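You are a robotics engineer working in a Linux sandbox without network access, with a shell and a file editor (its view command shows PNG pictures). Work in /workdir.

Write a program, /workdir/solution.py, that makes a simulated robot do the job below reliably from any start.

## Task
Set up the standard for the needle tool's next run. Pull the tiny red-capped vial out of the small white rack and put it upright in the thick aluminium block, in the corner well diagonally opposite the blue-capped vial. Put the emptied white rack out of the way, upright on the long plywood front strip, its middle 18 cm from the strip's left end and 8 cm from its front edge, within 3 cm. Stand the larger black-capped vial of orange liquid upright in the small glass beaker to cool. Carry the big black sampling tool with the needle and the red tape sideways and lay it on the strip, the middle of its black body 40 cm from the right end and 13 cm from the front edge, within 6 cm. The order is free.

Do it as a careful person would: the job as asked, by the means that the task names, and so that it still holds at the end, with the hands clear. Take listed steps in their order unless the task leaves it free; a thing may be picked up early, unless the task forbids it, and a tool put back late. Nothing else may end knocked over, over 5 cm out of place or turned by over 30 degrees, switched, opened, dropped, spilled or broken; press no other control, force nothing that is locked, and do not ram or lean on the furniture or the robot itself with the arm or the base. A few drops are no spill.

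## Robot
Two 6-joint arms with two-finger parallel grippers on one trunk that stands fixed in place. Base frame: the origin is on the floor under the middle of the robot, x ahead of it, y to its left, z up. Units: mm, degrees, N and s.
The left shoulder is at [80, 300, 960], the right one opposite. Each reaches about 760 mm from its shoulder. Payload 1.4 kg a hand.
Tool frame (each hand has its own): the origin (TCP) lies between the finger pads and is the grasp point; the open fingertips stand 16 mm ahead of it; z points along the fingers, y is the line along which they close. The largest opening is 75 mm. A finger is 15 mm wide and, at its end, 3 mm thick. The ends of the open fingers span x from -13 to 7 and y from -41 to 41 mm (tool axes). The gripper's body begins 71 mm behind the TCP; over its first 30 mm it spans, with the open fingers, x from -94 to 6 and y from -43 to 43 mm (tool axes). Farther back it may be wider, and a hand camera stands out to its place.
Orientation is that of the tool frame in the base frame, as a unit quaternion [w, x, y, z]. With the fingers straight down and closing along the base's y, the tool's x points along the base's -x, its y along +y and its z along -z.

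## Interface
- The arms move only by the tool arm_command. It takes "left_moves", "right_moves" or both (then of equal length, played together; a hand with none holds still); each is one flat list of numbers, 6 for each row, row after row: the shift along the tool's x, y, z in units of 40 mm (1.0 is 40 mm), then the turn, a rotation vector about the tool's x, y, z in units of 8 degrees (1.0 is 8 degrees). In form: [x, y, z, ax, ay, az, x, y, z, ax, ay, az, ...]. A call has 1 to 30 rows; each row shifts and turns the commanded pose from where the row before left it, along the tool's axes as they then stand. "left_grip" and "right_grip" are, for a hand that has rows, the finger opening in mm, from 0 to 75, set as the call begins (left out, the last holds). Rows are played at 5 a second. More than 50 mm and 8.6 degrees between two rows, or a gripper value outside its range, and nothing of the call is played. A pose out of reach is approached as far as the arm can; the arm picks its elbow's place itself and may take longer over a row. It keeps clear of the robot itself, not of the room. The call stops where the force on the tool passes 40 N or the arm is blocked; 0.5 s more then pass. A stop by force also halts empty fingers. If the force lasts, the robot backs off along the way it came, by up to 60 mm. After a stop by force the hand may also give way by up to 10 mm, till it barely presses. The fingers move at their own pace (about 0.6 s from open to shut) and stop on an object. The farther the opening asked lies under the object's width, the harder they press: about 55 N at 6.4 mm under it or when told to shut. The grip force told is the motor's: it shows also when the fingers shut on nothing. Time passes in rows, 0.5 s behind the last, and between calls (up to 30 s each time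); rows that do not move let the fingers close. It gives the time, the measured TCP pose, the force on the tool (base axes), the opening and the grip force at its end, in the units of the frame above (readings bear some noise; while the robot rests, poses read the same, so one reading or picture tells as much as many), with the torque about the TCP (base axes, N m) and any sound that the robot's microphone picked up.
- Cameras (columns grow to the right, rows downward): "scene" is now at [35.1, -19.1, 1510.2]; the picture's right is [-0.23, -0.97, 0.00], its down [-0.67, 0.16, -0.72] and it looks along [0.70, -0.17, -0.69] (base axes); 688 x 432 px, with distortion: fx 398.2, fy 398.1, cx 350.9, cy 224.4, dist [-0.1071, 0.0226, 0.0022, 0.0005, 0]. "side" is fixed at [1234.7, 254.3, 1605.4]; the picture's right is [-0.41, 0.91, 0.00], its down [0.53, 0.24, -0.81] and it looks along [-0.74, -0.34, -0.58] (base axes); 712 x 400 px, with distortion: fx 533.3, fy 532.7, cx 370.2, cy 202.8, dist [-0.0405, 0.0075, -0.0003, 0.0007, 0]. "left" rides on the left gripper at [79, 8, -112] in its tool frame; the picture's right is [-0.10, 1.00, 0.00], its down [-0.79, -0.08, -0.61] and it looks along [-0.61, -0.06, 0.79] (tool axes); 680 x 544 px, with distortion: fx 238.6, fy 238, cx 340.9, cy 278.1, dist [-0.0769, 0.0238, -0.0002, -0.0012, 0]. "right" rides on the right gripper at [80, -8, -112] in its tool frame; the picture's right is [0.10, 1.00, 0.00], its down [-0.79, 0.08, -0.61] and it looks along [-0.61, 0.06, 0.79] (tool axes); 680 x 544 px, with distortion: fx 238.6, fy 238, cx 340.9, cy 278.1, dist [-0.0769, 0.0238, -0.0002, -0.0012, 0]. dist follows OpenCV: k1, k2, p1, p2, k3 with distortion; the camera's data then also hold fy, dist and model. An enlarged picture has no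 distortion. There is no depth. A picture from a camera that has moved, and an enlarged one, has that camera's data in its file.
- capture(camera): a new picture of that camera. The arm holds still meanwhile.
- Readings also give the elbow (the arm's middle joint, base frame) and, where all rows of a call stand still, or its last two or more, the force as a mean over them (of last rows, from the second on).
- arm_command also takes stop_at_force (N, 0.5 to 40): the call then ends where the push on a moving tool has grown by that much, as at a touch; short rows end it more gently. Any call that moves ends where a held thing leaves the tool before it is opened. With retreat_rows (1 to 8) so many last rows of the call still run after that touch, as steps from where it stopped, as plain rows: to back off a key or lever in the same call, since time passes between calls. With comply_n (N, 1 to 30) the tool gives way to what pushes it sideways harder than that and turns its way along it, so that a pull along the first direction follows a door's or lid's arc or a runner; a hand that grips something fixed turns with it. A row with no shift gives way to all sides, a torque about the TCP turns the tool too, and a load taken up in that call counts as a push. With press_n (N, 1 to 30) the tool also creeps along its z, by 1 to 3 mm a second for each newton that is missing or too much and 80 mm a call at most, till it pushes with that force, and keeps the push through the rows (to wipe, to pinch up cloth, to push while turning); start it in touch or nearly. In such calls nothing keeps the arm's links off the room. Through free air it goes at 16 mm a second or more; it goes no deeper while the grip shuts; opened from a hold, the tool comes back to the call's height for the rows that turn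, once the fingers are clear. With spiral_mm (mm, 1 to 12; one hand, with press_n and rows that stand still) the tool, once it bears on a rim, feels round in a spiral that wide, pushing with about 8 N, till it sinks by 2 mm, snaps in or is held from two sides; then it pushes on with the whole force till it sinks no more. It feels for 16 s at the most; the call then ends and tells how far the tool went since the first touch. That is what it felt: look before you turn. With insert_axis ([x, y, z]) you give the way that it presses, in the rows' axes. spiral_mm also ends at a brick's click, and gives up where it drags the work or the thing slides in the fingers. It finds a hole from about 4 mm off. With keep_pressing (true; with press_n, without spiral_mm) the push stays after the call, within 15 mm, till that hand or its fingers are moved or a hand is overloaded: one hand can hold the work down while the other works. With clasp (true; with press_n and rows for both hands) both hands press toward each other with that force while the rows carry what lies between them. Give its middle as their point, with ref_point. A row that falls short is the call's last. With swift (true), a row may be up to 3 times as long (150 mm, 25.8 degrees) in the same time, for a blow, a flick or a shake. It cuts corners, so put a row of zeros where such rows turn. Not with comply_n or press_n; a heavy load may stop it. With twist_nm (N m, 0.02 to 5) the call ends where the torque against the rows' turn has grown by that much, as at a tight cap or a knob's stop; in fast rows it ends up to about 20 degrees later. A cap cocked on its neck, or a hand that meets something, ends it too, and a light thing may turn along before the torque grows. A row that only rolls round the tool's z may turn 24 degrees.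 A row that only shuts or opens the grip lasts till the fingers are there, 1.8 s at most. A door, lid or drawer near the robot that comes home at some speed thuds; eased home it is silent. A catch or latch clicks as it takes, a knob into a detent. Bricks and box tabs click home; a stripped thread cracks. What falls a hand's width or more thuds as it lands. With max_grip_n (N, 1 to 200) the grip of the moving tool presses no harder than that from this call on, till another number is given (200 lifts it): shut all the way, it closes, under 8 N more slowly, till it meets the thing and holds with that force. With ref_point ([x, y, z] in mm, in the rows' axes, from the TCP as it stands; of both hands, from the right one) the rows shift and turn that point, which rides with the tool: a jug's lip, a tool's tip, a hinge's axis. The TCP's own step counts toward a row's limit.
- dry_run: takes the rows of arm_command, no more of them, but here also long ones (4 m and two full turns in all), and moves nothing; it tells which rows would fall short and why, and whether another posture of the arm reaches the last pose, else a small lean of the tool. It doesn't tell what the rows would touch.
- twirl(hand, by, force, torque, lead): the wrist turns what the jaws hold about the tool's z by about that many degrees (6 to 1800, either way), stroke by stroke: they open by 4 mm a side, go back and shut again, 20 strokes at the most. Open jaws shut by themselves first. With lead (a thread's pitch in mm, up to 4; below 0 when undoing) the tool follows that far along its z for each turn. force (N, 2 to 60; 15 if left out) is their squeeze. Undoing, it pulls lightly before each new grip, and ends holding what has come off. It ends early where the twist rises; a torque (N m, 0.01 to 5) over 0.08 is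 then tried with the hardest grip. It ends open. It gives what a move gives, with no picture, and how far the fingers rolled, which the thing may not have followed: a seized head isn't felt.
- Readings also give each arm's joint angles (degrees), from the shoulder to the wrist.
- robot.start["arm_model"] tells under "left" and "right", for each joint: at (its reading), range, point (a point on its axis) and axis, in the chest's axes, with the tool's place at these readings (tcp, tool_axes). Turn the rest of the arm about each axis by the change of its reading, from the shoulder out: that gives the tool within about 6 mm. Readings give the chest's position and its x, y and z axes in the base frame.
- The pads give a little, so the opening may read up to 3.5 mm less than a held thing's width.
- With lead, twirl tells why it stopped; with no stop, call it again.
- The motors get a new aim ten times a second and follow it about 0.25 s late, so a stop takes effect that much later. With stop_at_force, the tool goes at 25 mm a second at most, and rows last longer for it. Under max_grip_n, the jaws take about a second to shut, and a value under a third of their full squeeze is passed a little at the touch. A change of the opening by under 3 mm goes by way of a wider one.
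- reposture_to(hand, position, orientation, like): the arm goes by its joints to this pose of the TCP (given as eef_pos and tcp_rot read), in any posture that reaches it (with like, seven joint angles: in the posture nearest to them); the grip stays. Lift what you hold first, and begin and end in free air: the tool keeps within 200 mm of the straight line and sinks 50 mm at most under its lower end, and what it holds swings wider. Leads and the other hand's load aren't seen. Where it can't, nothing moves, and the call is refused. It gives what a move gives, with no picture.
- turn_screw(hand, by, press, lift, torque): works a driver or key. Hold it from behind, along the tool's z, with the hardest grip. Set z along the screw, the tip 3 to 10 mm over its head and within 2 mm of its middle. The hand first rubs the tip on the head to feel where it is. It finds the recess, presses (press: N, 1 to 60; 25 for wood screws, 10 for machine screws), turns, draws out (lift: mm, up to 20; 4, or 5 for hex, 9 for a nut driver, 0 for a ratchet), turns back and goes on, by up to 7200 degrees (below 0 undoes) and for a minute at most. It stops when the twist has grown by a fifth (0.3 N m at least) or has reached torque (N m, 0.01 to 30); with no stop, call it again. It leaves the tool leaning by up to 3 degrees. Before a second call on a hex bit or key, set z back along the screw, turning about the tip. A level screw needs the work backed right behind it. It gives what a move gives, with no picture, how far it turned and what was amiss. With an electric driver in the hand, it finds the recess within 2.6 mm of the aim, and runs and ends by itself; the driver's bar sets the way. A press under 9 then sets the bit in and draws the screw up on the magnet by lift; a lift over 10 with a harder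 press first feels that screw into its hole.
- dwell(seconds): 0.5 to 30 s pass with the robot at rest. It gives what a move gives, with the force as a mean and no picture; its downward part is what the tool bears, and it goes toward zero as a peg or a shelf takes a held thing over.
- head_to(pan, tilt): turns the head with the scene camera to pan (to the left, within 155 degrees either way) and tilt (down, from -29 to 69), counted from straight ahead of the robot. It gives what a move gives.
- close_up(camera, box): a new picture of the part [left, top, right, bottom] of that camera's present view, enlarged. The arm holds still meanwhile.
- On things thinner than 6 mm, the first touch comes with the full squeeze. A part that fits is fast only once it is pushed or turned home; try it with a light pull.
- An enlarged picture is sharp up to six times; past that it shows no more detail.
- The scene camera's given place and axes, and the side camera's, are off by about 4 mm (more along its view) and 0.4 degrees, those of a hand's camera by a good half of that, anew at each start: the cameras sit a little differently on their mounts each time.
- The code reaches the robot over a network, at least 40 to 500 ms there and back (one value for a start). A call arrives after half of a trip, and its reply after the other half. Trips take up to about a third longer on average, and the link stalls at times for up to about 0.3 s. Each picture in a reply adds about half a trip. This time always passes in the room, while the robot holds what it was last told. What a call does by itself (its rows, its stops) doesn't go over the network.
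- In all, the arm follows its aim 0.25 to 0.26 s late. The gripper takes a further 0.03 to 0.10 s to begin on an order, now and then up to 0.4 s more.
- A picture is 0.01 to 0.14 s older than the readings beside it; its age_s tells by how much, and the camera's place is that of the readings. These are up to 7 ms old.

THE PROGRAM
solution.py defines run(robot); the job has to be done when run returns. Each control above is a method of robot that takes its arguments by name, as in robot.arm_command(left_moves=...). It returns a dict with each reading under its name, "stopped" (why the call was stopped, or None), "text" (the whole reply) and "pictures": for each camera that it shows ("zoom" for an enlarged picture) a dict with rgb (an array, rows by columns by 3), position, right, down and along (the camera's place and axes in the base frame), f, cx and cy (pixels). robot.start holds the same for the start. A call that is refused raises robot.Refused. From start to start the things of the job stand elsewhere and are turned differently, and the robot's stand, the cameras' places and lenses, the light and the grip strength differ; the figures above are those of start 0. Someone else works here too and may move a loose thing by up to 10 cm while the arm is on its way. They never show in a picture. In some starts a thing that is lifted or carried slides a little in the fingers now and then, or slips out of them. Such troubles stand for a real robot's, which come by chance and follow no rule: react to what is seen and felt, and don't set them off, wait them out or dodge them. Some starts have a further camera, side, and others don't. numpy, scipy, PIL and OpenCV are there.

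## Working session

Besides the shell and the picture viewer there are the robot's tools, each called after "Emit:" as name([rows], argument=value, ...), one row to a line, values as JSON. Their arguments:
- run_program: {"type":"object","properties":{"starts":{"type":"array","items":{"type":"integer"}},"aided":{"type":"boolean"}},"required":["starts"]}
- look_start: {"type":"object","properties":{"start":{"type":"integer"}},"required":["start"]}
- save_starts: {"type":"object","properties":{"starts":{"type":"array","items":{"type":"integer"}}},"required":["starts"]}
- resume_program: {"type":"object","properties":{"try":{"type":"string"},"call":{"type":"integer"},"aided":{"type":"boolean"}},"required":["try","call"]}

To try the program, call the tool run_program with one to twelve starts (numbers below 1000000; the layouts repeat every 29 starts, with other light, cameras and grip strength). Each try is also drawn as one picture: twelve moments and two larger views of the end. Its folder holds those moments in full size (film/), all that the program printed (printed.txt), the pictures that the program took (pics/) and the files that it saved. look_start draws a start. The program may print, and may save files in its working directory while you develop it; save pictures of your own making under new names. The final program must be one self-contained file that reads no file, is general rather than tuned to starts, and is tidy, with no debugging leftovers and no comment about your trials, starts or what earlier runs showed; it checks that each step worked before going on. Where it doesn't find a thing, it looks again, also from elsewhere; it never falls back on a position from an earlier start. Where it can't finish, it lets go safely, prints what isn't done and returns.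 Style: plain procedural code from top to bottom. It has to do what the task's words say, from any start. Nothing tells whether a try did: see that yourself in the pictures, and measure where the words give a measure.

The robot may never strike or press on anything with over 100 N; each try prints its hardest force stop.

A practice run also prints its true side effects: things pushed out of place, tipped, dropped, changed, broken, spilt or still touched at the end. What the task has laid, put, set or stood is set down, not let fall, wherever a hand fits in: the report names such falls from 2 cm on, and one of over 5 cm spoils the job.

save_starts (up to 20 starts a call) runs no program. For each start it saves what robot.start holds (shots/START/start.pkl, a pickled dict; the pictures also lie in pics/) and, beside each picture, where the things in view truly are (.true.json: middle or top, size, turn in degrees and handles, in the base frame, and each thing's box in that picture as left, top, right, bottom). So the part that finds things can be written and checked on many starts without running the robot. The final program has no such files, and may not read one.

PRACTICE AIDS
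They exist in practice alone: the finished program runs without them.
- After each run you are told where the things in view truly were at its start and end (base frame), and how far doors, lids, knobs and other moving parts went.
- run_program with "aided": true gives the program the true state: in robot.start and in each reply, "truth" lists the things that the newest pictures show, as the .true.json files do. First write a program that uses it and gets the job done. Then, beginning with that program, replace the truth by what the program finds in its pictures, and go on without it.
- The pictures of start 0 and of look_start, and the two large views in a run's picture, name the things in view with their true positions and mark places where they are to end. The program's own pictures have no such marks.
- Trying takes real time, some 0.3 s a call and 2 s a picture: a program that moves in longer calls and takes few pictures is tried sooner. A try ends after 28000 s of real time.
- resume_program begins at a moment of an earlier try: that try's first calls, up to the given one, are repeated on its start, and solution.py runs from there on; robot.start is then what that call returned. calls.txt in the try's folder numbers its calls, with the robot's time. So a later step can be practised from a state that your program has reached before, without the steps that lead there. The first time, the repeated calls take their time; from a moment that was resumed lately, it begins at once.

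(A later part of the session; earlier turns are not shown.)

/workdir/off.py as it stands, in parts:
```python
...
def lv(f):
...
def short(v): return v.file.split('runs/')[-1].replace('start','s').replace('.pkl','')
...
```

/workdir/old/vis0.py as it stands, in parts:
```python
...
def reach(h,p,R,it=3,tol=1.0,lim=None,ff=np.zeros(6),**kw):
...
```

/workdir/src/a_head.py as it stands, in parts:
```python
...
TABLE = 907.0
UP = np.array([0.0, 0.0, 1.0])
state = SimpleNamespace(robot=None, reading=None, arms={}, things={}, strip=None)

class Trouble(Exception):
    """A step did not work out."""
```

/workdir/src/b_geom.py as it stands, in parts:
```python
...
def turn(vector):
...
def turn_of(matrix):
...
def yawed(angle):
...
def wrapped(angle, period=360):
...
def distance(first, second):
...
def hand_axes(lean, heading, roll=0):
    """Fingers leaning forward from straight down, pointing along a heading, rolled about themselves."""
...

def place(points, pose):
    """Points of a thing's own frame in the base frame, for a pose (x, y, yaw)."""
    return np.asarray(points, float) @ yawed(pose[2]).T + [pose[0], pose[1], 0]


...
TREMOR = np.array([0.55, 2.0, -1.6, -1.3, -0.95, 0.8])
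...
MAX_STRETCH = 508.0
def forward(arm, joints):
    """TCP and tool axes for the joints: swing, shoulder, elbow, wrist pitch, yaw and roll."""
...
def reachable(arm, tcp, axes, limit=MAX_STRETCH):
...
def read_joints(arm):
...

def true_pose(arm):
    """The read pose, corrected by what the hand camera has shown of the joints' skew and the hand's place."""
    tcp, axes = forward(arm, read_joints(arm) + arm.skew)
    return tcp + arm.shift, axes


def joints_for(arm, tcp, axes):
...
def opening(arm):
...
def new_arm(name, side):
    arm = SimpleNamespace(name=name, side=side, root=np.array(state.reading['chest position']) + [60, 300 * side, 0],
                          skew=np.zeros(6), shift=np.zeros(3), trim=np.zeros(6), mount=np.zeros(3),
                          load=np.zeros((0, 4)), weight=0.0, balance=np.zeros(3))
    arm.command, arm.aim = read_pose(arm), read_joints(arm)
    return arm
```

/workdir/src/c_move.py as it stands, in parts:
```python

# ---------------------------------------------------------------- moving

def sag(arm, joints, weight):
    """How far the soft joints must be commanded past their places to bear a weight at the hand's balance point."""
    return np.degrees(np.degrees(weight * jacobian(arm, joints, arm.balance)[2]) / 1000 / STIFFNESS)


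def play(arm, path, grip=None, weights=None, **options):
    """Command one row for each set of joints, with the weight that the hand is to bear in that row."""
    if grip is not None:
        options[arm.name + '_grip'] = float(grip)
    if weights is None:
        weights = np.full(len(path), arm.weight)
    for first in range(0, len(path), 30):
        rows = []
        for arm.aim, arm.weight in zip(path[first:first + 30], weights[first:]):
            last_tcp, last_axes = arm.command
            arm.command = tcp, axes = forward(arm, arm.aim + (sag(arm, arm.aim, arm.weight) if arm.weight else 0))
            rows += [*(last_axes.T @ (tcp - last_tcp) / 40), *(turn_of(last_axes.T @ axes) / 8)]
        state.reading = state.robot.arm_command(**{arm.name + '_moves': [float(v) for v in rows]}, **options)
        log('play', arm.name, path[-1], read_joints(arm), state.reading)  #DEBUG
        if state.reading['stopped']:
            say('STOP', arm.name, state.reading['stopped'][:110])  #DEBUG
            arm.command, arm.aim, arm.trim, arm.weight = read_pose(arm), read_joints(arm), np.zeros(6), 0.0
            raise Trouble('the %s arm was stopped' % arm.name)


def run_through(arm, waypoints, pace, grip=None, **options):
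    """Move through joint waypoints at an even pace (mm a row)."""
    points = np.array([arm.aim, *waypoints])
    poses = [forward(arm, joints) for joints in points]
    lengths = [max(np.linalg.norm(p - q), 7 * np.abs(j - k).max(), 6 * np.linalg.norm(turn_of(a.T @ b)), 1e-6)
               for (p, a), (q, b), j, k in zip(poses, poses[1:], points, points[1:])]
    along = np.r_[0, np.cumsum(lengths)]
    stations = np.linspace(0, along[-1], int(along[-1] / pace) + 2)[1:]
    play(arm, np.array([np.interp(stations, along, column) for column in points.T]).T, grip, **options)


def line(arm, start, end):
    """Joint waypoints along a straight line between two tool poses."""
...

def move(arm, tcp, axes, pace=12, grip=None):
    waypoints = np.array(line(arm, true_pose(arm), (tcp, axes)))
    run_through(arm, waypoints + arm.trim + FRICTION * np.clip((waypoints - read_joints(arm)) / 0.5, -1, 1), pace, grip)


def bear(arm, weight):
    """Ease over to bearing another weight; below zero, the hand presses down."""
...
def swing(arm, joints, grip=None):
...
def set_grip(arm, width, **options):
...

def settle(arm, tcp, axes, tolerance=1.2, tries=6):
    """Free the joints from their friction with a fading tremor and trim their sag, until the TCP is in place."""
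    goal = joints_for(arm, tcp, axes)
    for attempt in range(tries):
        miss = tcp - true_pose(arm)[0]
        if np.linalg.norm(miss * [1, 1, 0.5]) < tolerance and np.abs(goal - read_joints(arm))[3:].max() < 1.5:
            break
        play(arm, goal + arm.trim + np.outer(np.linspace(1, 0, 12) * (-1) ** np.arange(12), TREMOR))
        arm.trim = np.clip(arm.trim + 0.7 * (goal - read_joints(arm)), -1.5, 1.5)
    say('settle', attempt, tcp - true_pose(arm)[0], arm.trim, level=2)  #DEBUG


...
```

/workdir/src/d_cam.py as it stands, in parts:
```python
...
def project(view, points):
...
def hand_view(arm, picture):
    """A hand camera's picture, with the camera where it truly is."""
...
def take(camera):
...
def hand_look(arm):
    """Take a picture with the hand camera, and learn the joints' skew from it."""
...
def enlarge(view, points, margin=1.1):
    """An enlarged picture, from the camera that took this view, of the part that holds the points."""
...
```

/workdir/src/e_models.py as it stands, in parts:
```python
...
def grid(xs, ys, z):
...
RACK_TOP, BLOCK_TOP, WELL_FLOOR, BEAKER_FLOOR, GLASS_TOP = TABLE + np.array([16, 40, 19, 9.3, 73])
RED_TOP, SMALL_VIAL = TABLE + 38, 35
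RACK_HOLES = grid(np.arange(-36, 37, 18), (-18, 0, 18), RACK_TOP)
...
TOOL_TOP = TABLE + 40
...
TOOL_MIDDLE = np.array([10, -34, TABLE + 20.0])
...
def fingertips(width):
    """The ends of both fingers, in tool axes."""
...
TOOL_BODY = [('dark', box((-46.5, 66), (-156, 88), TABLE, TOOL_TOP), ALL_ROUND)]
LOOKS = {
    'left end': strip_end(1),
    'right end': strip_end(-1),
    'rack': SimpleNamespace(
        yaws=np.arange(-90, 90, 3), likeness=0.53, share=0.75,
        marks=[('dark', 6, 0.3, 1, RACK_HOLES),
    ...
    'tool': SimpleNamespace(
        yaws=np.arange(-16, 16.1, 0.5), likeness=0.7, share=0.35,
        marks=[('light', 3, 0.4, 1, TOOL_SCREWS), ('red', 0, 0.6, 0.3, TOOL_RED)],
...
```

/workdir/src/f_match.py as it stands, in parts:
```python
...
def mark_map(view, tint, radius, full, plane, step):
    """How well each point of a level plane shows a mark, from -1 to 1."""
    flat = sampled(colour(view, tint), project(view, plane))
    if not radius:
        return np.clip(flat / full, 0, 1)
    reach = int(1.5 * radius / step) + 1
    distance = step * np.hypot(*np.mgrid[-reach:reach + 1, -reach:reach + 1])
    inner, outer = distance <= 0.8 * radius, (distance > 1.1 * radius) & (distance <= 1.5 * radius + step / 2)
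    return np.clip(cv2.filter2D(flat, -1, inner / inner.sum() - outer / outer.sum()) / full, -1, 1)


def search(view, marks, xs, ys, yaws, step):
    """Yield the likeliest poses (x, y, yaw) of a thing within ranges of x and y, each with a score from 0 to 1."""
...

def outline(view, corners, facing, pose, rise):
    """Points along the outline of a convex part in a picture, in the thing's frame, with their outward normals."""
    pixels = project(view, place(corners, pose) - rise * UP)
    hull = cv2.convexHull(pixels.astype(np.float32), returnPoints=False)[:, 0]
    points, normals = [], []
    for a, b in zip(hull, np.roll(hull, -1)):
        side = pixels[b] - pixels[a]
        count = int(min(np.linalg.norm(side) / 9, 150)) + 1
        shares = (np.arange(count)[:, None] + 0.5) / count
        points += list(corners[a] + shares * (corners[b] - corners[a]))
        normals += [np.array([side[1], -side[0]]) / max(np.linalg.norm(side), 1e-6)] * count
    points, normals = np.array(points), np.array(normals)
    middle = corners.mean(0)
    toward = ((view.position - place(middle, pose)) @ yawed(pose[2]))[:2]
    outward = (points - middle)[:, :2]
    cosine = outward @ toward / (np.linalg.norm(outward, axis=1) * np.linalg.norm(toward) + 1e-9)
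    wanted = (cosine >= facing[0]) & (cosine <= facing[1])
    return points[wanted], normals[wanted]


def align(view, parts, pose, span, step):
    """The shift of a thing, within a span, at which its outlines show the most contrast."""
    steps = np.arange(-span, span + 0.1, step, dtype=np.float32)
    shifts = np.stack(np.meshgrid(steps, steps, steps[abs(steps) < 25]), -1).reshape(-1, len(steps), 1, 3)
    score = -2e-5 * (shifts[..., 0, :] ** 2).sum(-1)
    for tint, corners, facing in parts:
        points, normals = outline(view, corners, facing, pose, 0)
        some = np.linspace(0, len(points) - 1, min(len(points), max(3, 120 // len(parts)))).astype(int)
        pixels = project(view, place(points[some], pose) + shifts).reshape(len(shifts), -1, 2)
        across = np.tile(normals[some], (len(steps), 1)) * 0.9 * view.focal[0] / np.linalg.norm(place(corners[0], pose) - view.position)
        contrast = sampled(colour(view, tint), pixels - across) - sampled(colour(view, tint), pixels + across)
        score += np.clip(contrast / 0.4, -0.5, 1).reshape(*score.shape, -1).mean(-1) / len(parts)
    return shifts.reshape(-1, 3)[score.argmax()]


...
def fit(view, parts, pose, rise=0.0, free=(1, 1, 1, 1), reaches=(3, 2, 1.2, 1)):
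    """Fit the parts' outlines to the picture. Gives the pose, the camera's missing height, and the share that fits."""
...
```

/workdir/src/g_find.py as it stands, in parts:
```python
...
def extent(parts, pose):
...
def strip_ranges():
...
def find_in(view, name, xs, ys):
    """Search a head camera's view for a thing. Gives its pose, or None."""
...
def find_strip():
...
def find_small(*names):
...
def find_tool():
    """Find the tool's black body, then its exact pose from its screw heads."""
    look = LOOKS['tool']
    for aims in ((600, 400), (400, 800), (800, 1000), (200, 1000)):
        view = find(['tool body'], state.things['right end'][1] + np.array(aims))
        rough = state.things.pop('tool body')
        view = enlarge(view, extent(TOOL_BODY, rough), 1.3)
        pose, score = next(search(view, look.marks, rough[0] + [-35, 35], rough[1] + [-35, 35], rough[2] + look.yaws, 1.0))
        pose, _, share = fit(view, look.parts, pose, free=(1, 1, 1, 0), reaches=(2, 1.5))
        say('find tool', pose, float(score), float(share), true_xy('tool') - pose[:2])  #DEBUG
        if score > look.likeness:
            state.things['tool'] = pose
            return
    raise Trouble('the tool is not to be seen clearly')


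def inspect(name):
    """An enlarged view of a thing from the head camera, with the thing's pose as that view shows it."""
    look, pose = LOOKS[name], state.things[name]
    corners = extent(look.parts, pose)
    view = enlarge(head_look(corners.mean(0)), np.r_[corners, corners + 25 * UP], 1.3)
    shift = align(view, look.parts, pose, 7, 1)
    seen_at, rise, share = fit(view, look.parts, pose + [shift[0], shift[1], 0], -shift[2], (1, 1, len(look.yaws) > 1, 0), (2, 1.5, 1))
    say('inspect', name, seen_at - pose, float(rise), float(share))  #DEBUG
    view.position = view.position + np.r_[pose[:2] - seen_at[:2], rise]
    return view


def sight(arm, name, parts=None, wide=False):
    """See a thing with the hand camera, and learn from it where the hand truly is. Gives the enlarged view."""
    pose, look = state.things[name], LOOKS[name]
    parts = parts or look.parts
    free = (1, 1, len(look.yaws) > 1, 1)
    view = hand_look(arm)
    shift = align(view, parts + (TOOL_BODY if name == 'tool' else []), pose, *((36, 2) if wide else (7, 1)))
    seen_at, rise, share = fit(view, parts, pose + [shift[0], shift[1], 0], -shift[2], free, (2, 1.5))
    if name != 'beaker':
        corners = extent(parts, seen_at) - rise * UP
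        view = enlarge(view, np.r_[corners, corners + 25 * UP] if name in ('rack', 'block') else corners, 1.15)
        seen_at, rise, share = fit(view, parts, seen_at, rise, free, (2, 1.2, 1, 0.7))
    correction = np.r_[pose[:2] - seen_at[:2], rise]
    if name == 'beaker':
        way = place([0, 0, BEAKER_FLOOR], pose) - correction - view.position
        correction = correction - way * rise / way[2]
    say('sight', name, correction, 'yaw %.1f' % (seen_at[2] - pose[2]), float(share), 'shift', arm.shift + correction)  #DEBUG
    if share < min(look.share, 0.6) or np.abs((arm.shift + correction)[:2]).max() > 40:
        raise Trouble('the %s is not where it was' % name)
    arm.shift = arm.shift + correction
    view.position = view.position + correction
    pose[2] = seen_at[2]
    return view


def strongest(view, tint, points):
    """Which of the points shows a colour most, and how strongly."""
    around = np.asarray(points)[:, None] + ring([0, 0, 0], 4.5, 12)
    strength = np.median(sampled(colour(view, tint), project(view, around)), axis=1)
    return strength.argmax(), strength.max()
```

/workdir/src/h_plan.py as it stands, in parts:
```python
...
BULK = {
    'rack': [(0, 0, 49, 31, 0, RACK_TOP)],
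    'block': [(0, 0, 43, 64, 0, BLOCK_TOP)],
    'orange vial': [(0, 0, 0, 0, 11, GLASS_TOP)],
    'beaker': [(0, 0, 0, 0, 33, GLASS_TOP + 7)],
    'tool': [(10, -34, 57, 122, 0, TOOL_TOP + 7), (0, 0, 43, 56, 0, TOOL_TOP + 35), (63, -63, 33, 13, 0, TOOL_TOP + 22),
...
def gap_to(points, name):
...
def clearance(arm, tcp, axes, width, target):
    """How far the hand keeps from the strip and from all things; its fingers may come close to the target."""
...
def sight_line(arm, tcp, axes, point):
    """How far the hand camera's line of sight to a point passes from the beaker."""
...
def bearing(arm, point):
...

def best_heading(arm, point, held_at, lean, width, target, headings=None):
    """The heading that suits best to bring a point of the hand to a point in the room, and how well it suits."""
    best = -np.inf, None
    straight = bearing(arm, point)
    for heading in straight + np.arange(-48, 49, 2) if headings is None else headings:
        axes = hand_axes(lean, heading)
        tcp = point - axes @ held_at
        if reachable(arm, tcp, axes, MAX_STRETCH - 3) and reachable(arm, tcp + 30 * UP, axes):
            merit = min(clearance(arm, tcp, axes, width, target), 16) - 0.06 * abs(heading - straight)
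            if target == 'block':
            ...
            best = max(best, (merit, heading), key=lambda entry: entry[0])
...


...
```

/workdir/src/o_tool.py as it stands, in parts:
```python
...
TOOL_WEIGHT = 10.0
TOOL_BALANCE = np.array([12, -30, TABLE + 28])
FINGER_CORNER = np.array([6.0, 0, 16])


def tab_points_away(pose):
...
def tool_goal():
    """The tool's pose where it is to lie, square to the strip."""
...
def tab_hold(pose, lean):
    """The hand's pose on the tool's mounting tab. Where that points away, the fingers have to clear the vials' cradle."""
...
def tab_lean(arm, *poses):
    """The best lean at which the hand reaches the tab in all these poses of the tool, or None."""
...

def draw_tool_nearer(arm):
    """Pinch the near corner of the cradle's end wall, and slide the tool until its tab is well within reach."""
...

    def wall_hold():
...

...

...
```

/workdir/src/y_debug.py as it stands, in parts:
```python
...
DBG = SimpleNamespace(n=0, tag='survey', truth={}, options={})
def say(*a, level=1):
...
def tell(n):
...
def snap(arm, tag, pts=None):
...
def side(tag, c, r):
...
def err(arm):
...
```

View /tmp/m.png

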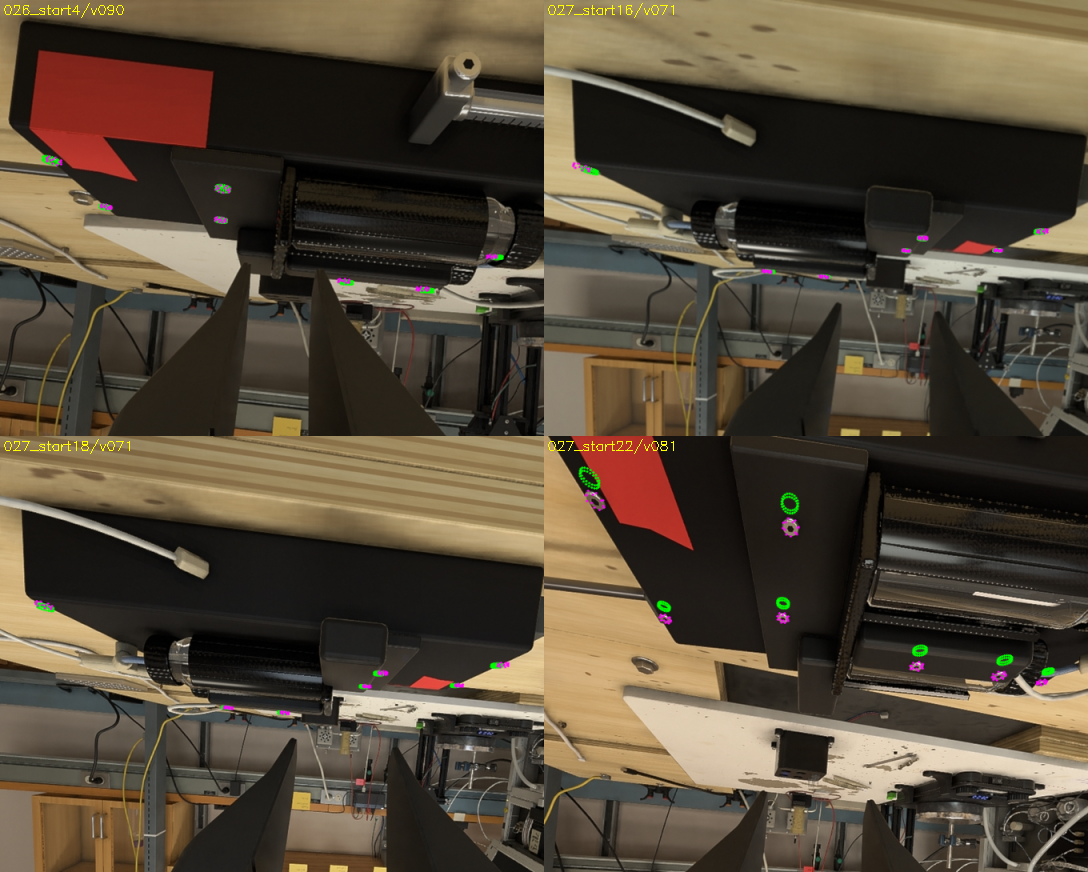

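```bash
cd /workdir; cp -r src old/src_c
python - <<'E'
import re
def sub(f,a,b,n=1):
    s=open(f).read(); assert s.count(a)>=1,(f,a); open(f,'w').write(s.replace(a,b) if n==0 else s.replace(a,b,n))
sub('src/a_head.py',"things={}, strip=None)","things={})")
sub('src/b_geom.py','''def place(points, pose):''','''def lean_of(axes):
    return np.degrees(np.arccos(-axes[2, 2]))


def heading_of(axes):
    return np.degrees(np.arctan2(axes[1, 2], axes[0, 2]))


def level_ahead(axes):
    return yawed(heading_of(axes))[:, 0]


def place(points, pose):''')
sub('src/b_geom.py','''def true_pose(arm):
    """The read pose, corrected by what the hand camera has shown of the joints' skew and the hand's place."""
    tcp, axes = forward(arm, read_joints(arm) + arm.skew)
''','''def true_pose(arm, joints=None):
    """The read pose, corrected by what the hand camera has shown of the joints' skew and the hand's place."""
    tcp, axes = forward(arm, (read_joints(arm) if joints is None else joints) + arm.skew)
''')
sub('src/b_geom.py',"load=np.zeros((0, 4)), weight=0.0, balance=np.zeros(3))","hold=None, weight=0.0, balance=np.zeros(3))")
sub('src/c_move.py','''        rows = []
        for arm.aim, arm.weight in zip(path[first:first + 30], weights[first:]):
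            last_tcp, last_axes = arm.command
            arm.command = tcp, axes = forward(arm, arm.aim + (sag(arm, arm.aim, arm.weight) if arm.weight else 0))
            rows += [*(last_axes.T @ (tcp - last_tcp) / 40), *(turn_of(last_axes.T @ axes) / 8)]
        state.reading = state.robot.arm_command(**{arm.name + '_moves': [float(v) for v in rows]}, **options)
''','''        rows, (tcp, axes) = [], arm.command
        for aim, weight in zip(path[first:first + 30], weights[first:]):
            last_tcp, last_axes = tcp, axes
            tcp, axes = forward(arm, aim + (sag(arm, aim, weight) if weight else 0))
            rows += [*(last_axes.T @ (tcp - last_tcp) / 40), *(turn_of(last_axes.T @ axes) / 8)]
        state.reading = state.robot.arm_command(**{arm.name + '_moves': [float(v) for v in rows]}, **options)
        arm.command, arm.aim, arm.weight = (tcp, axes), aim, weight
''')
sub('src/c_move.py',"raise Trouble('the %s arm was stopped' % arm.name)","raise Trouble(state.reading['stopped'])")
sub('src/c_move.py','''def run_through(arm, waypoints, pace, grip=None, **options):
    """Move through joint waypoints at an even pace (mm a row)."""''','''def run_through(arm, waypoints, pace, grip=None, rest=0):
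    """Move through joint waypoints at an even pace (mm a row), and rest for some rows at the end."""''')
sub('src/c_move.py','''    stations = np.linspace(0, along[-1], int(along[-1] / pace) + 2)[1:]
    play(arm, np.array([np.interp(stations, along, column) for column in points.T]).T, grip, **options)''','''    stations = np.r_[np.linspace(0, along[-1], int(along[-1] / pace) + 2)[1:], [along[-1]] * rest]
    play(arm, np.array([np.interp(stations, along, column) for column in points.T]).T, grip)''')
s=open('src/c_move.py').read()
s=s[:s.index('def settle(')]+'''def settle(arm, tcp, axes, tolerance, tries=6):
    """Free the joints from their friction with a fading tremor and trim their sag, until the TCP is in place."""
    goal = joints_for(arm, tcp, axes)
    for attempt in range(tries):
        miss = (tcp - true_pose(arm)[0]) @ yawed(heading_of(axes))
        if np.linalg.norm(miss / tolerance) < 1 and np.abs(goal - read_joints(arm))[3:].max() < 1.5:
            break
        play(arm, goal + arm.trim + np.outer(np.linspace(1, 0, 12) * (-1) ** np.arange(12), TREMOR))
        arm.trim = np.clip(arm.trim + 0.7 * (goal - read_joints(arm)), -1.5, 1.5)
    say('settle', attempt, (tcp - true_pose(arm)[0]) @ yawed(heading_of(axes)), tolerance, arm.trim, level=2)  #DEBUG


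def go(arm, tcp, axes, pace, tolerance, tries=6):
    move(arm, tcp, axes, pace)
    settle(arm, tcp, axes, tolerance, tries)


def folded(swing_angle):
    return np.array([swing_angle, -20, 110, 45, 0, 0.0])


def park(arm):
    """Fold the arm above the height of the bench, then swing it out of the head camera's view."""
    if np.abs(read_joints(arm) - folded(60 * arm.side)).max() > 10:
        swing(arm, folded(read_joints(arm)[0]))
        swing(arm, folded(60 * arm.side), grip=75)
'''
s=s.replace('''# ---------------------------------------------------------------- moving
''','''# ---------------------------------------------------------------- moving

# How closely the TCP is to be placed: ahead, aside and in height.
ROUGH, FAIR, FINE, EXACT = (2.5, 2.5, 5), (1.5, 1.5, 3), (1.2, 1.0, 2), (1.3, 0.6, 3)

''').replace("def move(arm, tcp, axes, pace=12, grip=None):","def move(arm, tcp, axes, pace):").replace("-1, 1), pace, grip)","-1, 1), pace)")
open('src/c_move.py','w').write(s)

sub('src/e_models.py',"yaws=np.arange(-16, 16.1, 0.5), likeness=0.7","yaws=np.arange(-20, 20.1, 0.5), likeness=0.7")
sub('src/g_find.py',"extent(TOOL_BODY, rough), 1.3)","extent(TOOL_BODY, rough), 1.4)")
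sub('src/g_find.py',"rough[0] + [-35, 35], rough[1] + [-35, 35]","rough[0] + [-45, 45], rough[1] + [-45, 45]")
s=open('src/g_find.py').read()
a,b=s.index('def sight('),s.index('def strongest(')
s=s[:a]+'''def sight(arm, name, wide=False):
    """See a thing with the hand camera, and learn from it where the hand truly is."""
    pose, look = state.things[name], LOOKS[name]
    free = (1, 1, len(look.yaws) > 1, 1)
    view = hand_look(arm)
    shift = align(view, look.parts + (TOOL_BODY if name == 'tool' else []), pose, *((36, 2) if wide else (7, 1)))
    seen_at, rise, share = fit(view, look.parts, pose + shift * [1, 1, 0], -shift[2], free, (2, 1.5))
    if name != 'beaker':
        corners = extent(look.parts, seen_at) - rise * UP
        view = enlarge(view, np.r_[corners, corners + 25 * UP] if name in ('rack', 'block') else corners, 1.15)
        shift = align(view, look.parts, seen_at, 5, 1, rise) if wide and name == 'tool' else np.zeros(3)
        seen_at, rise, share = fit(view, look.parts, seen_at + shift * [1, 1, 0], rise - shift[2], free, (2, 1.2, 1, 0.7))
    correction = np.r_[pose[:2] - seen_at[:2], rise]
    if name == 'beaker':
        way = place([0, 0, BEAKER_FLOOR], pose) - correction - view.position
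        correction = correction - way * rise / way[2]
    say('sight', name, correction, 'yaw %.1f' % (seen_at[2] - pose[2]), float(share), 'shift', arm.shift + correction)  #DEBUG
    if share < min(look.share, 0.6) or np.abs((arm.shift + correction)[:2]).max() > 40:
        raise Trouble('the %s is not where it was' % name)
    arm.shift = arm.shift + correction
    pose[2] = seen_at[2]


'''+s[b:]
s=s.replace("pose + [shift[0], shift[1], 0]","pose + shift * [1, 1, 0]")
open('src/g_find.py','w').write(s)
sub('src/f_match.py',"def align(view, parts, pose, span, step):","def align(view, parts, pose, span, step, rise=0.0):")
sub('src/f_match.py',"outline(view, corners, facing, pose, 0)","outline(view, corners, facing, pose, rise)")
sub('src/f_match.py',"project(view, place(points[some], pose) + shifts)","project(view, place(points[some], pose) - rise * UP + shifts)")
sub('src/f_match.py',"    distance = step * np.hypot(*np.mgrid[-reach:reach + 1, -reach:reach + 1])\n    inner, outer = distance <= 0.8 * radius, (distance > 1.1 * radius) & (distance <= 1.5 * radius + step / 2)",
 "    away = step * np.hypot(*np.mgrid[-reach:reach + 1, -reach:reach + 1])\n    inner, outer = away <= 0.8 * radius, (away > 1.1 * radius) & (away <= 1.5 * radius + step / 2)")

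s=open('src/h_plan.py').read()
a=s.index('def best_heading(')
s=s[:a]+'''def best_heading(arm, point, target, headings, held_at, lean, width):
    """How well the hand can bring one of its points to a point in the room, and with which heading."""
    straight = bearing(arm, point)
    options = [(-np.inf, straight)]
    for heading in headings or straight + np.arange(-48, 49, 2):
        axes = hand_axes(lean, heading)
        tcp = point - axes @ held_at
        if reachable(arm, tcp, axes, MAX_STRETCH - 3) and reachable(arm, tcp + 30 * UP, axes):
            merit = min(clearance(arm, tcp, axes, width, target), 16) - 0.06 * abs(heading - straight)
            if target == 'block':
                merit += 0.4 * min(sight_line(arm, tcp + 20 * UP, axes, point - 11 * UP), 16)
            options.append((merit, heading))
    return max(options)


def best_hold(arm, visits, held_at, width, leans):
    """The merit and the lean of the fingers that suit all visits (point, target, headings) best, and the first heading."""
    options = []
    for lean in leans:
        merits, headings = zip(*(best_heading(arm, *visit, held_at, lean, width) for visit in visits))
        options.append((min(merits) + 0.3 * sum(merits) - 0.1 * abs(lean - 45), lean, headings[0]))
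    say('hold', np.array(max(options)))  #DEBUG
    return max(options)


def check_reach(merit):
    if not np.isfinite(merit):
        raise Trouble('it is out of reach')


def within_reach(arm, tcp, axes):
    """The same pose, with the fingers leaning forward as much more as the arm needs to get there."""
    for extra in range(25):
        leaned = turn(extra * np.cross(level_ahead(axes), UP)) @ axes
        if reachable(arm, tcp, leaned):
            return tcp, leaned
    raise Trouble('a pose is out of reach')


def free_way(arm, tcp, axes):
    """How far the hand and its load keep from all things."""
    gaps = [clearance(arm, tcp, axes, opening(arm), None)]
    if arm.hold and arm.hold.radius:
        load = tcp + arm.hold.body @ axes.T
        gaps += [gap_to(load, name).min() - arm.hold.radius for name in BULK if name in state.things]
    return min(gaps)


def travel(arm, tcp, axes, grip=None, pace=22, margin=12):
    """Go up, across and down to a pose, no higher than it takes to clear everything."""
    start, start_axes = true_pose(arm)
    tcp, axes = within_reach(arm, tcp, axes)
    shares = np.linspace(0, 1, int(np.linalg.norm(tcp - start) / 15) + 3)
    for height in np.arange(min(start[2], tcp[2], TABLE + 249), TABLE + 250, 6):
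        poses = [within_reach(arm, np.maximum(start + s * (tcp - start), [-np.inf, -np.inf, height]),
                              start_axes @ turn(s * turn_of(start_axes.T @ axes))) for s in shares]
        if min(free_way(arm, *pose) for pose in poses) > margin:
            break
    say('travel', tcp, 'height', float(height), level=2)  #DEBUG
    waypoints = [*line(arm, (start, start_axes), poses[0]), *(joints_for(arm, *pose) for pose in poses),
                 *line(arm, poses[-1], (tcp, axes))]
    run_through(arm, np.array(waypoints) + arm.trim, pace, grip, rest=3)
'''
open('src/h_plan.py','w').write(s)
E
cat > src/m_hold.py <<'E'


# ---------------------------------------------------------------- taking and setting down

FINGER_CORNER = np.array([6.0, 0, 16])


def unfold(arm, point):
    if true_pose(arm)[0][2] > TABLE + 200:
        swing(arm, folded(bearing(arm, point)))


def calibrate(arm):
    """Learn how the hand camera sits on its mount, from the fingertips seen against bare plywood."""
    end = state.things[arm.name + ' end']
    for inward in (0, 60, -30, 120):
        tcp = np.array([end[0] - 20, end[1] - arm.side * (inward + (100 if arm.side > 0 else 200)), TABLE + 100])
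        unfold(arm, tcp)
        travel(arm, tcp, hand_axes(12, 0 if arm.side > 0 else -15), grip=65)
        tcp, axes = true_pose(arm)
        parts = fingertips(opening(arm))
        view = enlarge(hand_view(arm, take(arm.name)), tcp + extent(parts, (0, 0, 0)) @ axes.T, 1.3)
        view.position, view.axes = (view.position - tcp) @ axes, view.axes @ axes
        shift = align(view, parts, np.zeros(3), 11, 0.8)
        pose, rise, share = fit(view, parts, shift * [1, 1, 0], -shift[2], (1, 1, 0, 1), (1.5, 1, 0.7, 0.5))
        say('mount', arm.name, np.array2string(np.r_[pose[:2], -rise], precision=2), float(share))  #DEBUG
        if share > 0.5:
            arm.mount = np.r_[pose[:2], -rise]
            return


def reach_for(arm, name, tcp, axes, width):
    """Bring the open fingers just over a grasp pose, steering by the hand camera."""
    unfold(arm, tcp)
    travel(arm, tcp + 65 * UP - 30 * level_ahead(axes), axes, width)
    sight(arm, name, wide=True)
    go(arm, *within_reach(arm, tcp + 25 * UP, axes), 12, ROUGH)
    sight(arm, name)


def holds(arm):
    return arm.hold is not None and abs(opening(arm) - arm.hold.width) < 2.5


def check_grip(arm):
    if not holds(arm):
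        raise Trouble('the fingers do not hold it')


def grasp(arm, width, force):
    arm.hold = SimpleNamespace(width=width, radius=0, origin=None)
    set_grip(arm, 0, max_grip_n=force)
    say('grasp', float(opening(arm)), float(state.reading[arm.name + '_grip_force']))  #DEBUG
    check_grip(arm)


def lift(arm, point, body, radius, height):
    """Note where a point of the held thing and the spheres of its body lie in the hand, and raise it."""
    tcp, axes = true_pose(arm)
    hold = arm.hold
    hold.at, hold.axes, hold.origin = (point - tcp) @ axes * [1, 0, 1], axes, read_joints(arm)
    hold.body, hold.radius = (np.array(body) - tcp) @ axes, radius
    say('held_at', (point - tcp) @ axes)  #DEBUG
    move(arm, *within_reach(arm, tcp + height * UP, axes), 5)
    check_grip(arm)


def bring_over(arm, name, spot, rise, back):
    """Carry a vial over a spot of a thing and sight that thing, looking for it anew if need be. Gives the hand's axes."""
    hold = arm.hold
    for attempt in range(3):
        if attempt:
            aside = place([-20, -100, TABLE + 140], state.things['left end'])
            travel(arm, aside, yawed(-heading_of(hold.axes)) @ hold.axes, pace=15)
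            find_small(name)
        point = place(spot, state.things[name])
        merit, heading = best_heading(arm, point, name, None, hold.at, lean_of(hold.axes), hold.width + 18)
        check_reach(merit)
        axes = yawed(heading - heading_of(hold.axes)) @ hold.axes
        travel(arm, point - axes @ hold.at + rise * UP - back * level_ahead(axes), axes, pace=15)
        check_grip(arm)
        try:
            sight(arm, name, wide=True)
            return axes
        except Trouble as trouble:
            print('Looking again: %s.' % trouble)
    raise Trouble('the %s is not to be seen from the hand' % name)


def touch_down(arm, tcp, axes):
    """Lower the load until a light press moves it no further. Gives how far above the given pose it stands."""
    for deeper in (3, 8, 13, 18):
        move(arm, tcp - deeper * UP, axes, 3)
        bear(arm, -0.5)
        height = true_pose(arm)[0][2]
        bear(arm, -1.2)
        say('down', deeper, float(height - tcp[2]), true_pose(arm)[0] - tcp)  #DEBUG
        if height - true_pose(arm)[0][2] < 1.5:
            return true_pose(arm)[0][2] - tcp[2]
        bear(arm, 0)
    raise Trouble('the load finds nothing to stand on')


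def release(arm, width):
    """Stop pressing and open the fingers."""
    play(arm, np.linspace(arm.aim, read_joints(arm) + arm.trim, 4)[1:], weights=np.linspace(arm.weight, 0, 4)[1:])
    set_grip(arm, width, max_grip_n=200)
    arm.hold, arm.balance = None, np.zeros(3)


def back_off(arm):
    tcp, axes = true_pose(arm)
    if tcp[2] < TABLE + 130:
        move(arm, *within_reach(arm, tcp + 45 * UP - 14 * level_ahead(axes), axes), 8)


def withdraw(arm):
    """Set down whatever the hand still holds, a light thing where it came from, and take the arm out of the way."""
    if holds(arm) and arm.hold.origin is not None:
        (tcp, axes), arm.hold.origin = true_pose(arm, arm.hold.origin), None
        travel(arm, tcp + 20 * UP, axes, pace=12, margin=3)
        settle(arm, *within_reach(arm, tcp + 20 * UP, axes), FAIR)
        touch_down(arm, tcp, axes)
    elif holds(arm):
        bear(arm, -2)
    if arm.hold:
        release(arm, min(max(opening(arm), arm.hold.width) + 12, 75))
    back_off(arm)
    park(arm)
E
cat > src/n_steps.py <<'E'


# ---------------------------------------------------------------- the orange vial

def cool_orange_vial(arm):
    held_at, cap_in_beaker = np.array([1.0, 0, 8]), np.array([0, 0, GLASS_TOP - 1.5])
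    cap = place([0, 0, GLASS_TOP - 5.5], state.things['orange vial'])
    visits = [(cap, 'orange vial', None), (place(cap_in_beaker, state.things['beaker']), 'beaker', None)]
    merit, lean, heading = best_hold(arm, visits, held_at, 40, range(34, 60, 3))
    check_reach(merit)
    axes = hand_axes(lean, heading)
    reach_for(arm, 'orange vial', cap - axes @ held_at, axes, 44)
    go(arm, cap - axes @ held_at, axes, 6, FINE)
    grasp(arm, 20.3, 30)
    del state.things['orange vial']
    lift(arm, cap, [cap - 57 * UP, cap - 30 * UP], 11, 20)
    DBG.tag = 'beaker'; fault('beaker')  #DEBUG
    axes = bring_over(arm, 'beaker', cap_in_beaker, 85, 45)
    tcp = place(cap_in_beaker, state.things['beaker']) - axes @ arm.hold.at - 3 * level_ahead(axes)
    tell('orange vial'); fault('orange back')  #DEBUG
    go(arm, *within_reach(arm, tcp + 85 * UP, axes), 12, ROUGH)
    go(arm, tcp + 8 * UP, axes, 8, FAIR)
    if touch_down(arm, tcp, axes) > 20:
        raise Trouble('the vial does not go into the beaker')
    snap(arm, 'odown'); tell('orange vial'); tell('beaker')  #DEBUG
    release(arm, 31)


def orange_vial_in_beaker():
    view = find_small('block', 'rack', 'orange vial')
    if 'beaker' not in state.things or distance(state.things['orange vial'], state.things['beaker']) > 30:
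        find_small('beaker')
    return distance(state.things['orange vial'], state.things['beaker']) < 30


# ---------------------------------------------------------------- the red vial

CORNER_WELLS = grid((-27, 27), (-45, 45), WELL_FLOOR + SMALL_VIAL)
FEELERS = ((-2.5, 0), (-2.5, 1.8), (-2.5, -1.8), (0.5, 0), (-5.5, 0), (-2.5, 3.6), (-2.5, -3.6),
           (0.5, 1.8), (0.5, -1.8), (-5.5, 1.8), (-5.5, -1.8), (3.5, 0), (-8.5, 0))


def target_well(view):
    """The top of a cap in the corner well diagonally opposite the blue cap, in the block's frame."""
    index, strength = strongest(view, 'blue', place(CORNER_WELLS, state.things['block']))
    say('blue', index, float(strength))  #DEBUG
    if strength < 0.4:
        raise Trouble('the blue-capped vial is not to be seen')
    return CORNER_WELLS[index] * [-1, -1, 1]


def red_hole():
    """The top of the red cap, in the rack's frame."""
    caps = RACK_HOLES + (RED_TOP - RACK_TOP) * UP
    index, strength = strongest(inspect('rack'), 'red', place(caps, state.things['rack']))
    say('red', index, float(strength))  #DEBUG
    if strength < 0.4:
        raise Trouble('the red-capped vial is not in the rack')
    return caps[index]


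def insert(arm, name, spot, depth):
    """Stand the small vial in a hole. Where it lands on the rim, lift it and try a little ahead or aside."""
    axes = bring_over(arm, name, spot, depth + 29, 0)
    go(arm, place(spot, state.things[name]) - axes @ arm.hold.at + (depth + 8) * UP, axes, 6, FAIR)
    sight(arm, name)
    for ahead, aside in FEELERS:
        tcp = place(spot, state.things[name]) - axes @ arm.hold.at + yawed(heading_of(axes)) @ [ahead, aside, 0]
        go(arm, tcp + (depth + 6) * UP, axes, 4, EXACT)
        snap(arm, 'rover'); tell('red'); say('over', true_pose(arm)[0] - tcp); fault('red back')  #DEBUG
        move(arm, tcp + (depth - 12) * UP, axes, 2.5)
        say('enter', ahead, aside, true_pose(arm)[0] - tcp)  #DEBUG
        check_grip(arm)
        if true_pose(arm)[0][2] < tcp[2] + depth - 4 and touch_down(arm, tcp, axes) < depth / 2:
            snap(arm, 'rdown'); tell('red')  #DEBUG
            release(arm, 24)
            return
        bear(arm, 0)
    raise Trouble('the vial does not go into the %s' % name)


def move_red_vial(arm):
    held_at = np.array([1.5, 0, 9])
    well, hole = target_well(inspect('block')) - 3 * UP, red_hole() - 3 * UP
    cap = place(hole, state.things['rack'])
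    visits = [(cap, 'rack', None), (place(well, state.things['block']), 'block', None)]
    merit, lean, heading = best_hold(arm, visits, held_at, 30, range(40, 68, 2))
    check_reach(merit)
    axes = hand_axes(lean, heading)
    DBG.tag = 'rack'  #DEBUG
    reach_for(arm, 'rack', cap - axes @ held_at, axes, 30)
    go(arm, place(hole, state.things['rack']) - axes @ held_at, axes, 6, FINE)
    sight(arm, 'rack')
    cap = place(hole, state.things['rack'])
    settle(arm, cap - axes @ held_at, axes, FINE)
    grasp(arm, 11.7, 30)
    lift(arm, cap, [cap - 26 * UP], 6, 32)
    DBG.tag = 'block'; fault('block')  #DEBUG
    try:
        insert(arm, 'block', well, BLOCK_TOP - WELL_FLOOR)
    except Trouble:
        if holds(arm):
            insert(arm, 'rack', hole, RACK_TOP - RED_TOP + SMALL_VIAL)
        raise


def red_vial_in_block():
    find_small('block', 'rack')
    view = inspect('block')
    _, strength = strongest(view, 'red', [place(target_well(view), state.things['block'])])
    say('red in well', float(strength))  #DEBUG
    return strength > 0.4


# ---------------------------------------------------------------- the rack

def rack_goal():
    return np.r_[state.things['left end'][:2] + [80, -180], 0]


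def clear_rack_away(arm):
    pose, goal = state.things['rack'], rack_goal()
    options = []
    for along in (-20, 0, -35, 20):
        spot = (along, 0, TABLE + 5)
        visits = [(place(spot, pose), 'rack', [pose[2]]), (place(spot, goal), 'rack', [0])]
        merit, lean, _ = best_hold(arm, visits, FINGER_CORNER, 75, range(30, 62, 2))
        options.append((merit - 0.1 * abs(along + 20), lean, spot))
    merit, lean, spot = max(options)
    check_reach(merit)
    axes = hand_axes(lean, pose[2])
    DBG.tag = 'rack2'  #DEBUG
    reach_for(arm, 'rack', place(spot, pose) - axes @ FINGER_CORNER, axes, 75)
    axes = hand_axes(lean, pose[2])
    go(arm, place(spot, pose) - axes @ FINGER_CORNER, axes, 6, FAIR)
    grasp(arm, 61.5, 30)
    del state.things['rack']
    lift(arm, place(spot, pose), place(grid((-41, 0, 41), (-23, 23), TABLE + 8), pose), 8, 18)
    axes = yawed(-pose[2]) @ arm.hold.axes
    tcp = place(spot, goal) - axes @ arm.hold.at
    travel(arm, tcp + 18 * UP, axes, pace=15, margin=5)
    check_grip(arm)
    snap(arm, 'kheld'); tell('rack'); fault('rack back')  #DEBUG
    go(arm, tcp + 10 * UP, axes, 6, ROUGH)
    touch_down(arm, tcp, axes)
    release(arm, 75)


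def rack_out_of_the_way():
    find_small('rack')
    return distance(state.things['rack'], rack_goal()) < 18
E
python - <<'E'
s=open('/workdir/src/o_tool.py').read()
s=s.replace("FINGER_CORNER = np.array([6.0, 0, 16])\n","")
s=s[:s.index('def draw_tool_nearer')]+'''def wall_hold(pose):
    """The hand's pose on the near corner of the cradle's end wall."""
    axes = hand_axes(50, pose[2])
    return place([-40, -52.5, TOOL_TOP + 27], pose) - 16 * axes[:, 2], axes


def draw_tool_nearer(arm):
    """Slide the tool toward the shoulder until its tab is well within reach."""
    pose = state.things['tool']
    way = np.r_[arm.root[:2] - pose[:2], 0] / distance(arm.root, pose)
    length = next((length for length in range(10, 160, 5) if tab_lean(arm, pose + length * way)), 150) + 15
    tcp, axes = wall_hold(pose)
    travel(arm, tcp + 25 * UP - 15 * level_ahead(axes), axes, grip=22)
    sight(arm, 'tool')
    tcp, axes = wall_hold(pose)
    go(arm, tcp - 8 * axes[:, 2], axes, 6, FINE)
    move(arm, tcp + 1.5 * axes[:, 2], axes, 3)
    say('wall', length, (true_pose(arm)[0] - tcp) @ axes)  #DEBUG
    grasp(arm, 5.5, 200)
    tcp = true_pose(arm)[0]
    go(arm, tcp + length * way, axes, 5, (4, 4, 8), tries=2)
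    pose[:2] += (true_pose(arm)[0] - tcp)[:2]
    say('drawn', true_pose(arm)[0] - tcp, float(opening(arm)))  #DEBUG
    release(arm, 22)
    back_off(arm)


def look_at_tool(arm):
    pose = state.things['tool']
    axes = hand_axes(45, wrapped(pose[2], 180))
    tcp = place([0, -63, TOOL_TOP + 100], pose) - (30 if tab_points_away(pose) else 80) * level_ahead(axes)
    unfold(arm, tcp)
    travel(arm, tcp, axes, grip=45)
    sight(arm, 'tool', wide=True)


def heave(arm, pose, goal):
    """Take up the tool's weight, carry it slowly to its goal, and hand the weight over to the strip."""
    tcp, axes = true_pose(arm)
    arm.balance = (place(TOOL_BALANCE, pose) - tcp) @ axes
    turned = yawed(goal[2] - pose[2])
    end, end_axes = place((tcp - place([0, 0, 0], pose)) @ yawed(pose[2]), goal), turned @ axes
    rise = 52 * UP - (22 if tab_points_away(pose) else 0) * level_ahead(axes)
    across = line(arm, (tcp + rise, axes), (end + turned @ rise, end_axes))
    path = [*(joints_for(arm, tcp + share * rise, axes) for share in (0, 0, 0, 0, 0.1, 0.3, 0.6, 1)),
            *np.array(across)[np.linspace(0, len(across) - 1, min(len(across), 16)).astype(int)],
            *(joints_for(arm, end + share * turned @ rise, end_axes) for share in (0.7, 0.4, 0.2, 0.1, 0, 0))]
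    shares = np.r_[0.15, 0.3, 0.45, 0.6, 0.8, 0.95, np.ones(len(path) - 10), 0.9, 0.8, 0.6, 0.4]
    if 'mid' in FAULTS: play(arm, np.array(path)[:-9] + arm.trim, weights=TOOL_WEIGHT * shares, stop_at_force=40); side('mid', tcp, 250); tell('tool'); path, shares = path[-9:], shares[-9:]  #DEBUG
    play(arm, np.array(path) + arm.trim, weights=TOOL_WEIGHT * shares, stop_at_force=40)
    say('carried', true_pose(arm)[0] - end, err(arm), float(opening(arm)))  #DEBUG
    check_grip(arm)
    for weight in (0, -3, -6):
        bear(arm, weight)
        say('lowered', weight, true_pose(arm)[0] - end, err(arm), float(opening(arm)))  #DEBUG
        if true_pose(arm)[0][2] < end[2] + 4:
            break
    bear(arm, 0)


def carry_tool(arm):
    pose, spare = state.things['tool'], np.array([5, 0, 0])
    look_at_tool(arm)
    for _ in range(2):
        if not tab_lean(arm, pose + spare):
            draw_tool_nearer(arm)
            look_at_tool(arm)
    goal = tool_goal()
    goal[0] -= next((short for short in range(0, 35, 5) if tab_lean(arm, pose + spare, goal + spare - [short, 0, 0])), 0)
    lean = tab_lean(arm, pose + spare, goal + spare)
    if not lean:
        raise Trouble('it is out of reach')
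    tcp, axes = tab_hold(pose, lean)
    go(arm, *within_reach(arm, tcp + 45 * UP - 20 * level_ahead(axes), axes), 12, ROUGH)
    sight(arm, 'tool')
    tcp, axes = tab_hold(pose, lean)
    go(arm, tcp + 15 * UP, axes, 8, ROUGH)
    go(arm, tcp, axes, 5, FAIR)
    say('tab', lean, true_pose(arm)[0] - tcp)  #DEBUG
    grasp(arm, 25.7, 200)
    heave(arm, pose, goal)
    release(arm, 45)


def tool_laid_aside():
    find_tool()
    return distance(place(TOOL_MIDDLE, state.things['tool']), place(TOOL_MIDDLE, tool_goal())) < 42
'''
open('/workdir/src/o_tool.py','w').write(s)
E
cat > src/z_run.py <<'E'


# ---------------------------------------------------------------- the whole job

def get_ready(arms):
    for arm in arms:
        park(arm)
    find_strip()
    find_small('block', 'rack', 'beaker', 'orange vial')
    find_tool()
    DBG.tag = 'mount'  #DEBUG
    for arm in arms:
        calibrate(arm)
        park(arm)


def see_to(task, arm, step, is_done, tries=5):
    """Try a step until the head camera shows it done. Tells whether it is."""
    for attempt in range(tries + 1):
        try:
            withdraw(arm)
            DBG.tag = 'check'  #DEBUG
            if is_done():
                return True
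            if attempt < tries:
                DBG.tag = step.__name__[:4]  #DEBUG
                step(arm)
        except (Trouble, state.robot.Refused) as trouble:
            print('Trouble with %s: %s.' % (task, trouble))
            say('TROUBLE', trouble)  #DEBUG
    return False


def run(robot):
    state.robot, state.reading, state.things = robot, robot.start, {}
    left, right = new_arm('left', 1), new_arm('right', -1)
    state.arms = {'left': left, 'right': right}
    try:
        get_ready((left, right))
    except (Trouble, robot.Refused) as trouble:
        print('Nothing is done: %s.' % trouble)
        return
    jobs = [('standing the orange vial in the beaker', left, cool_orange_vial, orange_vial_in_beaker),
            ('moving the red-capped vial to the block', left, move_red_vial, red_vial_in_block),
            ('putting the emptied rack away', left, clear_rack_away, rack_out_of_the_way),
            ('laying the sampling tool aside', right, carry_tool, tool_laid_aside)]
    failed = {}
    # The second pass makes sure that everything still holds at the end.
    for task, arm, step, is_done in 2 * jobs:
        rack_is_full = step is clear_rack_away and move_red_vial in failed
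        if step not in failed and (rack_is_full or not see_to(task, arm, step, is_done)):
            failed[step] = task
    print('Not done: %s.' % '; '.join(failed.values()) if failed else 'All is done.')
E
cat >> src/y_debug.py <<'E'
FAULTS = []
def fault(n):
    if n not in FAULTS: return
    FAULTS.remove(n); say('FAULT', n)
    if n in ('beaker', 'block'): state.things[n] = state.things[n] + [-30, 75, 0]
    else: raise Trouble('made-up fault')
E
./build.sh; cat > t31.py <<'E'
exec(open('off.py').read())
# is the beaker found with the vial inside?
def true_xy(n): return np.zeros(2)
for d in sorted(glob.glob('runs/02[67]_start*')):
    fs=[f for f in sorted(glob.glob(d+'/v*check_scene.pkl'))]
    if len(fs)<2: continue
    v=lv(fs[1]); state.things=dict(v.things); look=LOOKS['beaker']
    b=find_in(v,'beaker',*strip_ranges()); o=find_in(v,'orange vial',*strip_ranges())
    c=list(search(v,look.marks,*strip_ranges(),[0],2.0))[:2]
    print(short(v),None if b is None else b[:2]-v.things['beaker'][:2],'vial',o[:2]-v.things['beaker'][:2],[(int(distance(p,v.things['beaker'])),round(float(s),2)) for p,s in c])
E
python t31.py
```

```text
1382 solution.py
026_s1/v008_check_scene [ 0.2 -0.2] vial [ 6.2 73.9] [(3, 0.73), (179, 0.56)]
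026_s2/v008_check_scene [0.1 0.2] vial [ 0.8 82.5] [(2, 0.7), (89, 0.56)]
026_s3/v008_check_scene [-0.  -0.1] vial [  9.1 129.4] [(3, 0.74), (124, 0.57)]
026_s4/v008_check_scene [-0.5  0.3] vial [ 10.  109.6] [(2, 0.63), (115, 0.54)]
026_s6/v008_check_scene [-0.  -0.3] vial [-18.6  84.1] [(0, 0.7), (226, 0.62)]
026_s7/v008_check_scene [ 0.  -0.1] vial [-3.4 65.2] [(2, 0.74), (83, 0.56)]
026_s8/v008_check_scene [0.  0.3] vial [  1.3 146.7] [(2, 0.75), (237, 0.57)]
026_s9/v008_check_scene [0.1 0.1] vial [-24.9  57.4] [(3, 0.65), (266, 0.54)]
027_s10/v008_check_scene [0.3 0.2] vial [-13.2 152.6] [(2, 0.76), (135, 0.57)]
027_s11/v009_check_scene [0.7 0.7] vial [-83.2 191.9] [(4, 0.73), (147, 0.54)]
027_s12/v008_check_scene [0.2 0.1] vial [ 11.4 180.3] [(5, 0.74), (160, 0.59)]
027_s13/v008_check_scene [-0.1  0.1] vial [ 8.2 84.2] [(0, 0.69), (97, 0.56)]
027_s15/v008_check_scene [-0.   0.1] vial [ 10.5 111.6] [(1, 0.71), (93, 0.55)]
027_s16/v008_check_scene [0.  0.2] vial [  9.2 173.7] [(1, 0.76), (185, 0.53)]
027_s17/v008_check_scene [-0.1  0. ] vial [-17. 149.] [(2, 0.73), (148, 0.58)]
027_s18/v008_check_scene [-0.2 -0.2] vial [-1.4 89.6] [(0, 0.75), (93, 0.56)]
027_s19/v008_check_scene [-0.  -0.1] vial [  4.9 116.2] [(1, 0.72), (170, 0.57)]
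027_s20/v008_check_scene [ 0.1 -0. ] vial [  9.2 137.5] [(4, 0.74), (173, 0.57)]
027_s21/v008_check_scene [0.3 0. ] vial [-27.5 120.8] [(1, 0.66), (136, 0.53)]
027_s22/v008_check_scene [-0.1  0. ] vial [ 12.4 118.9] [(2, 0.72), (199, 0.56)]
```

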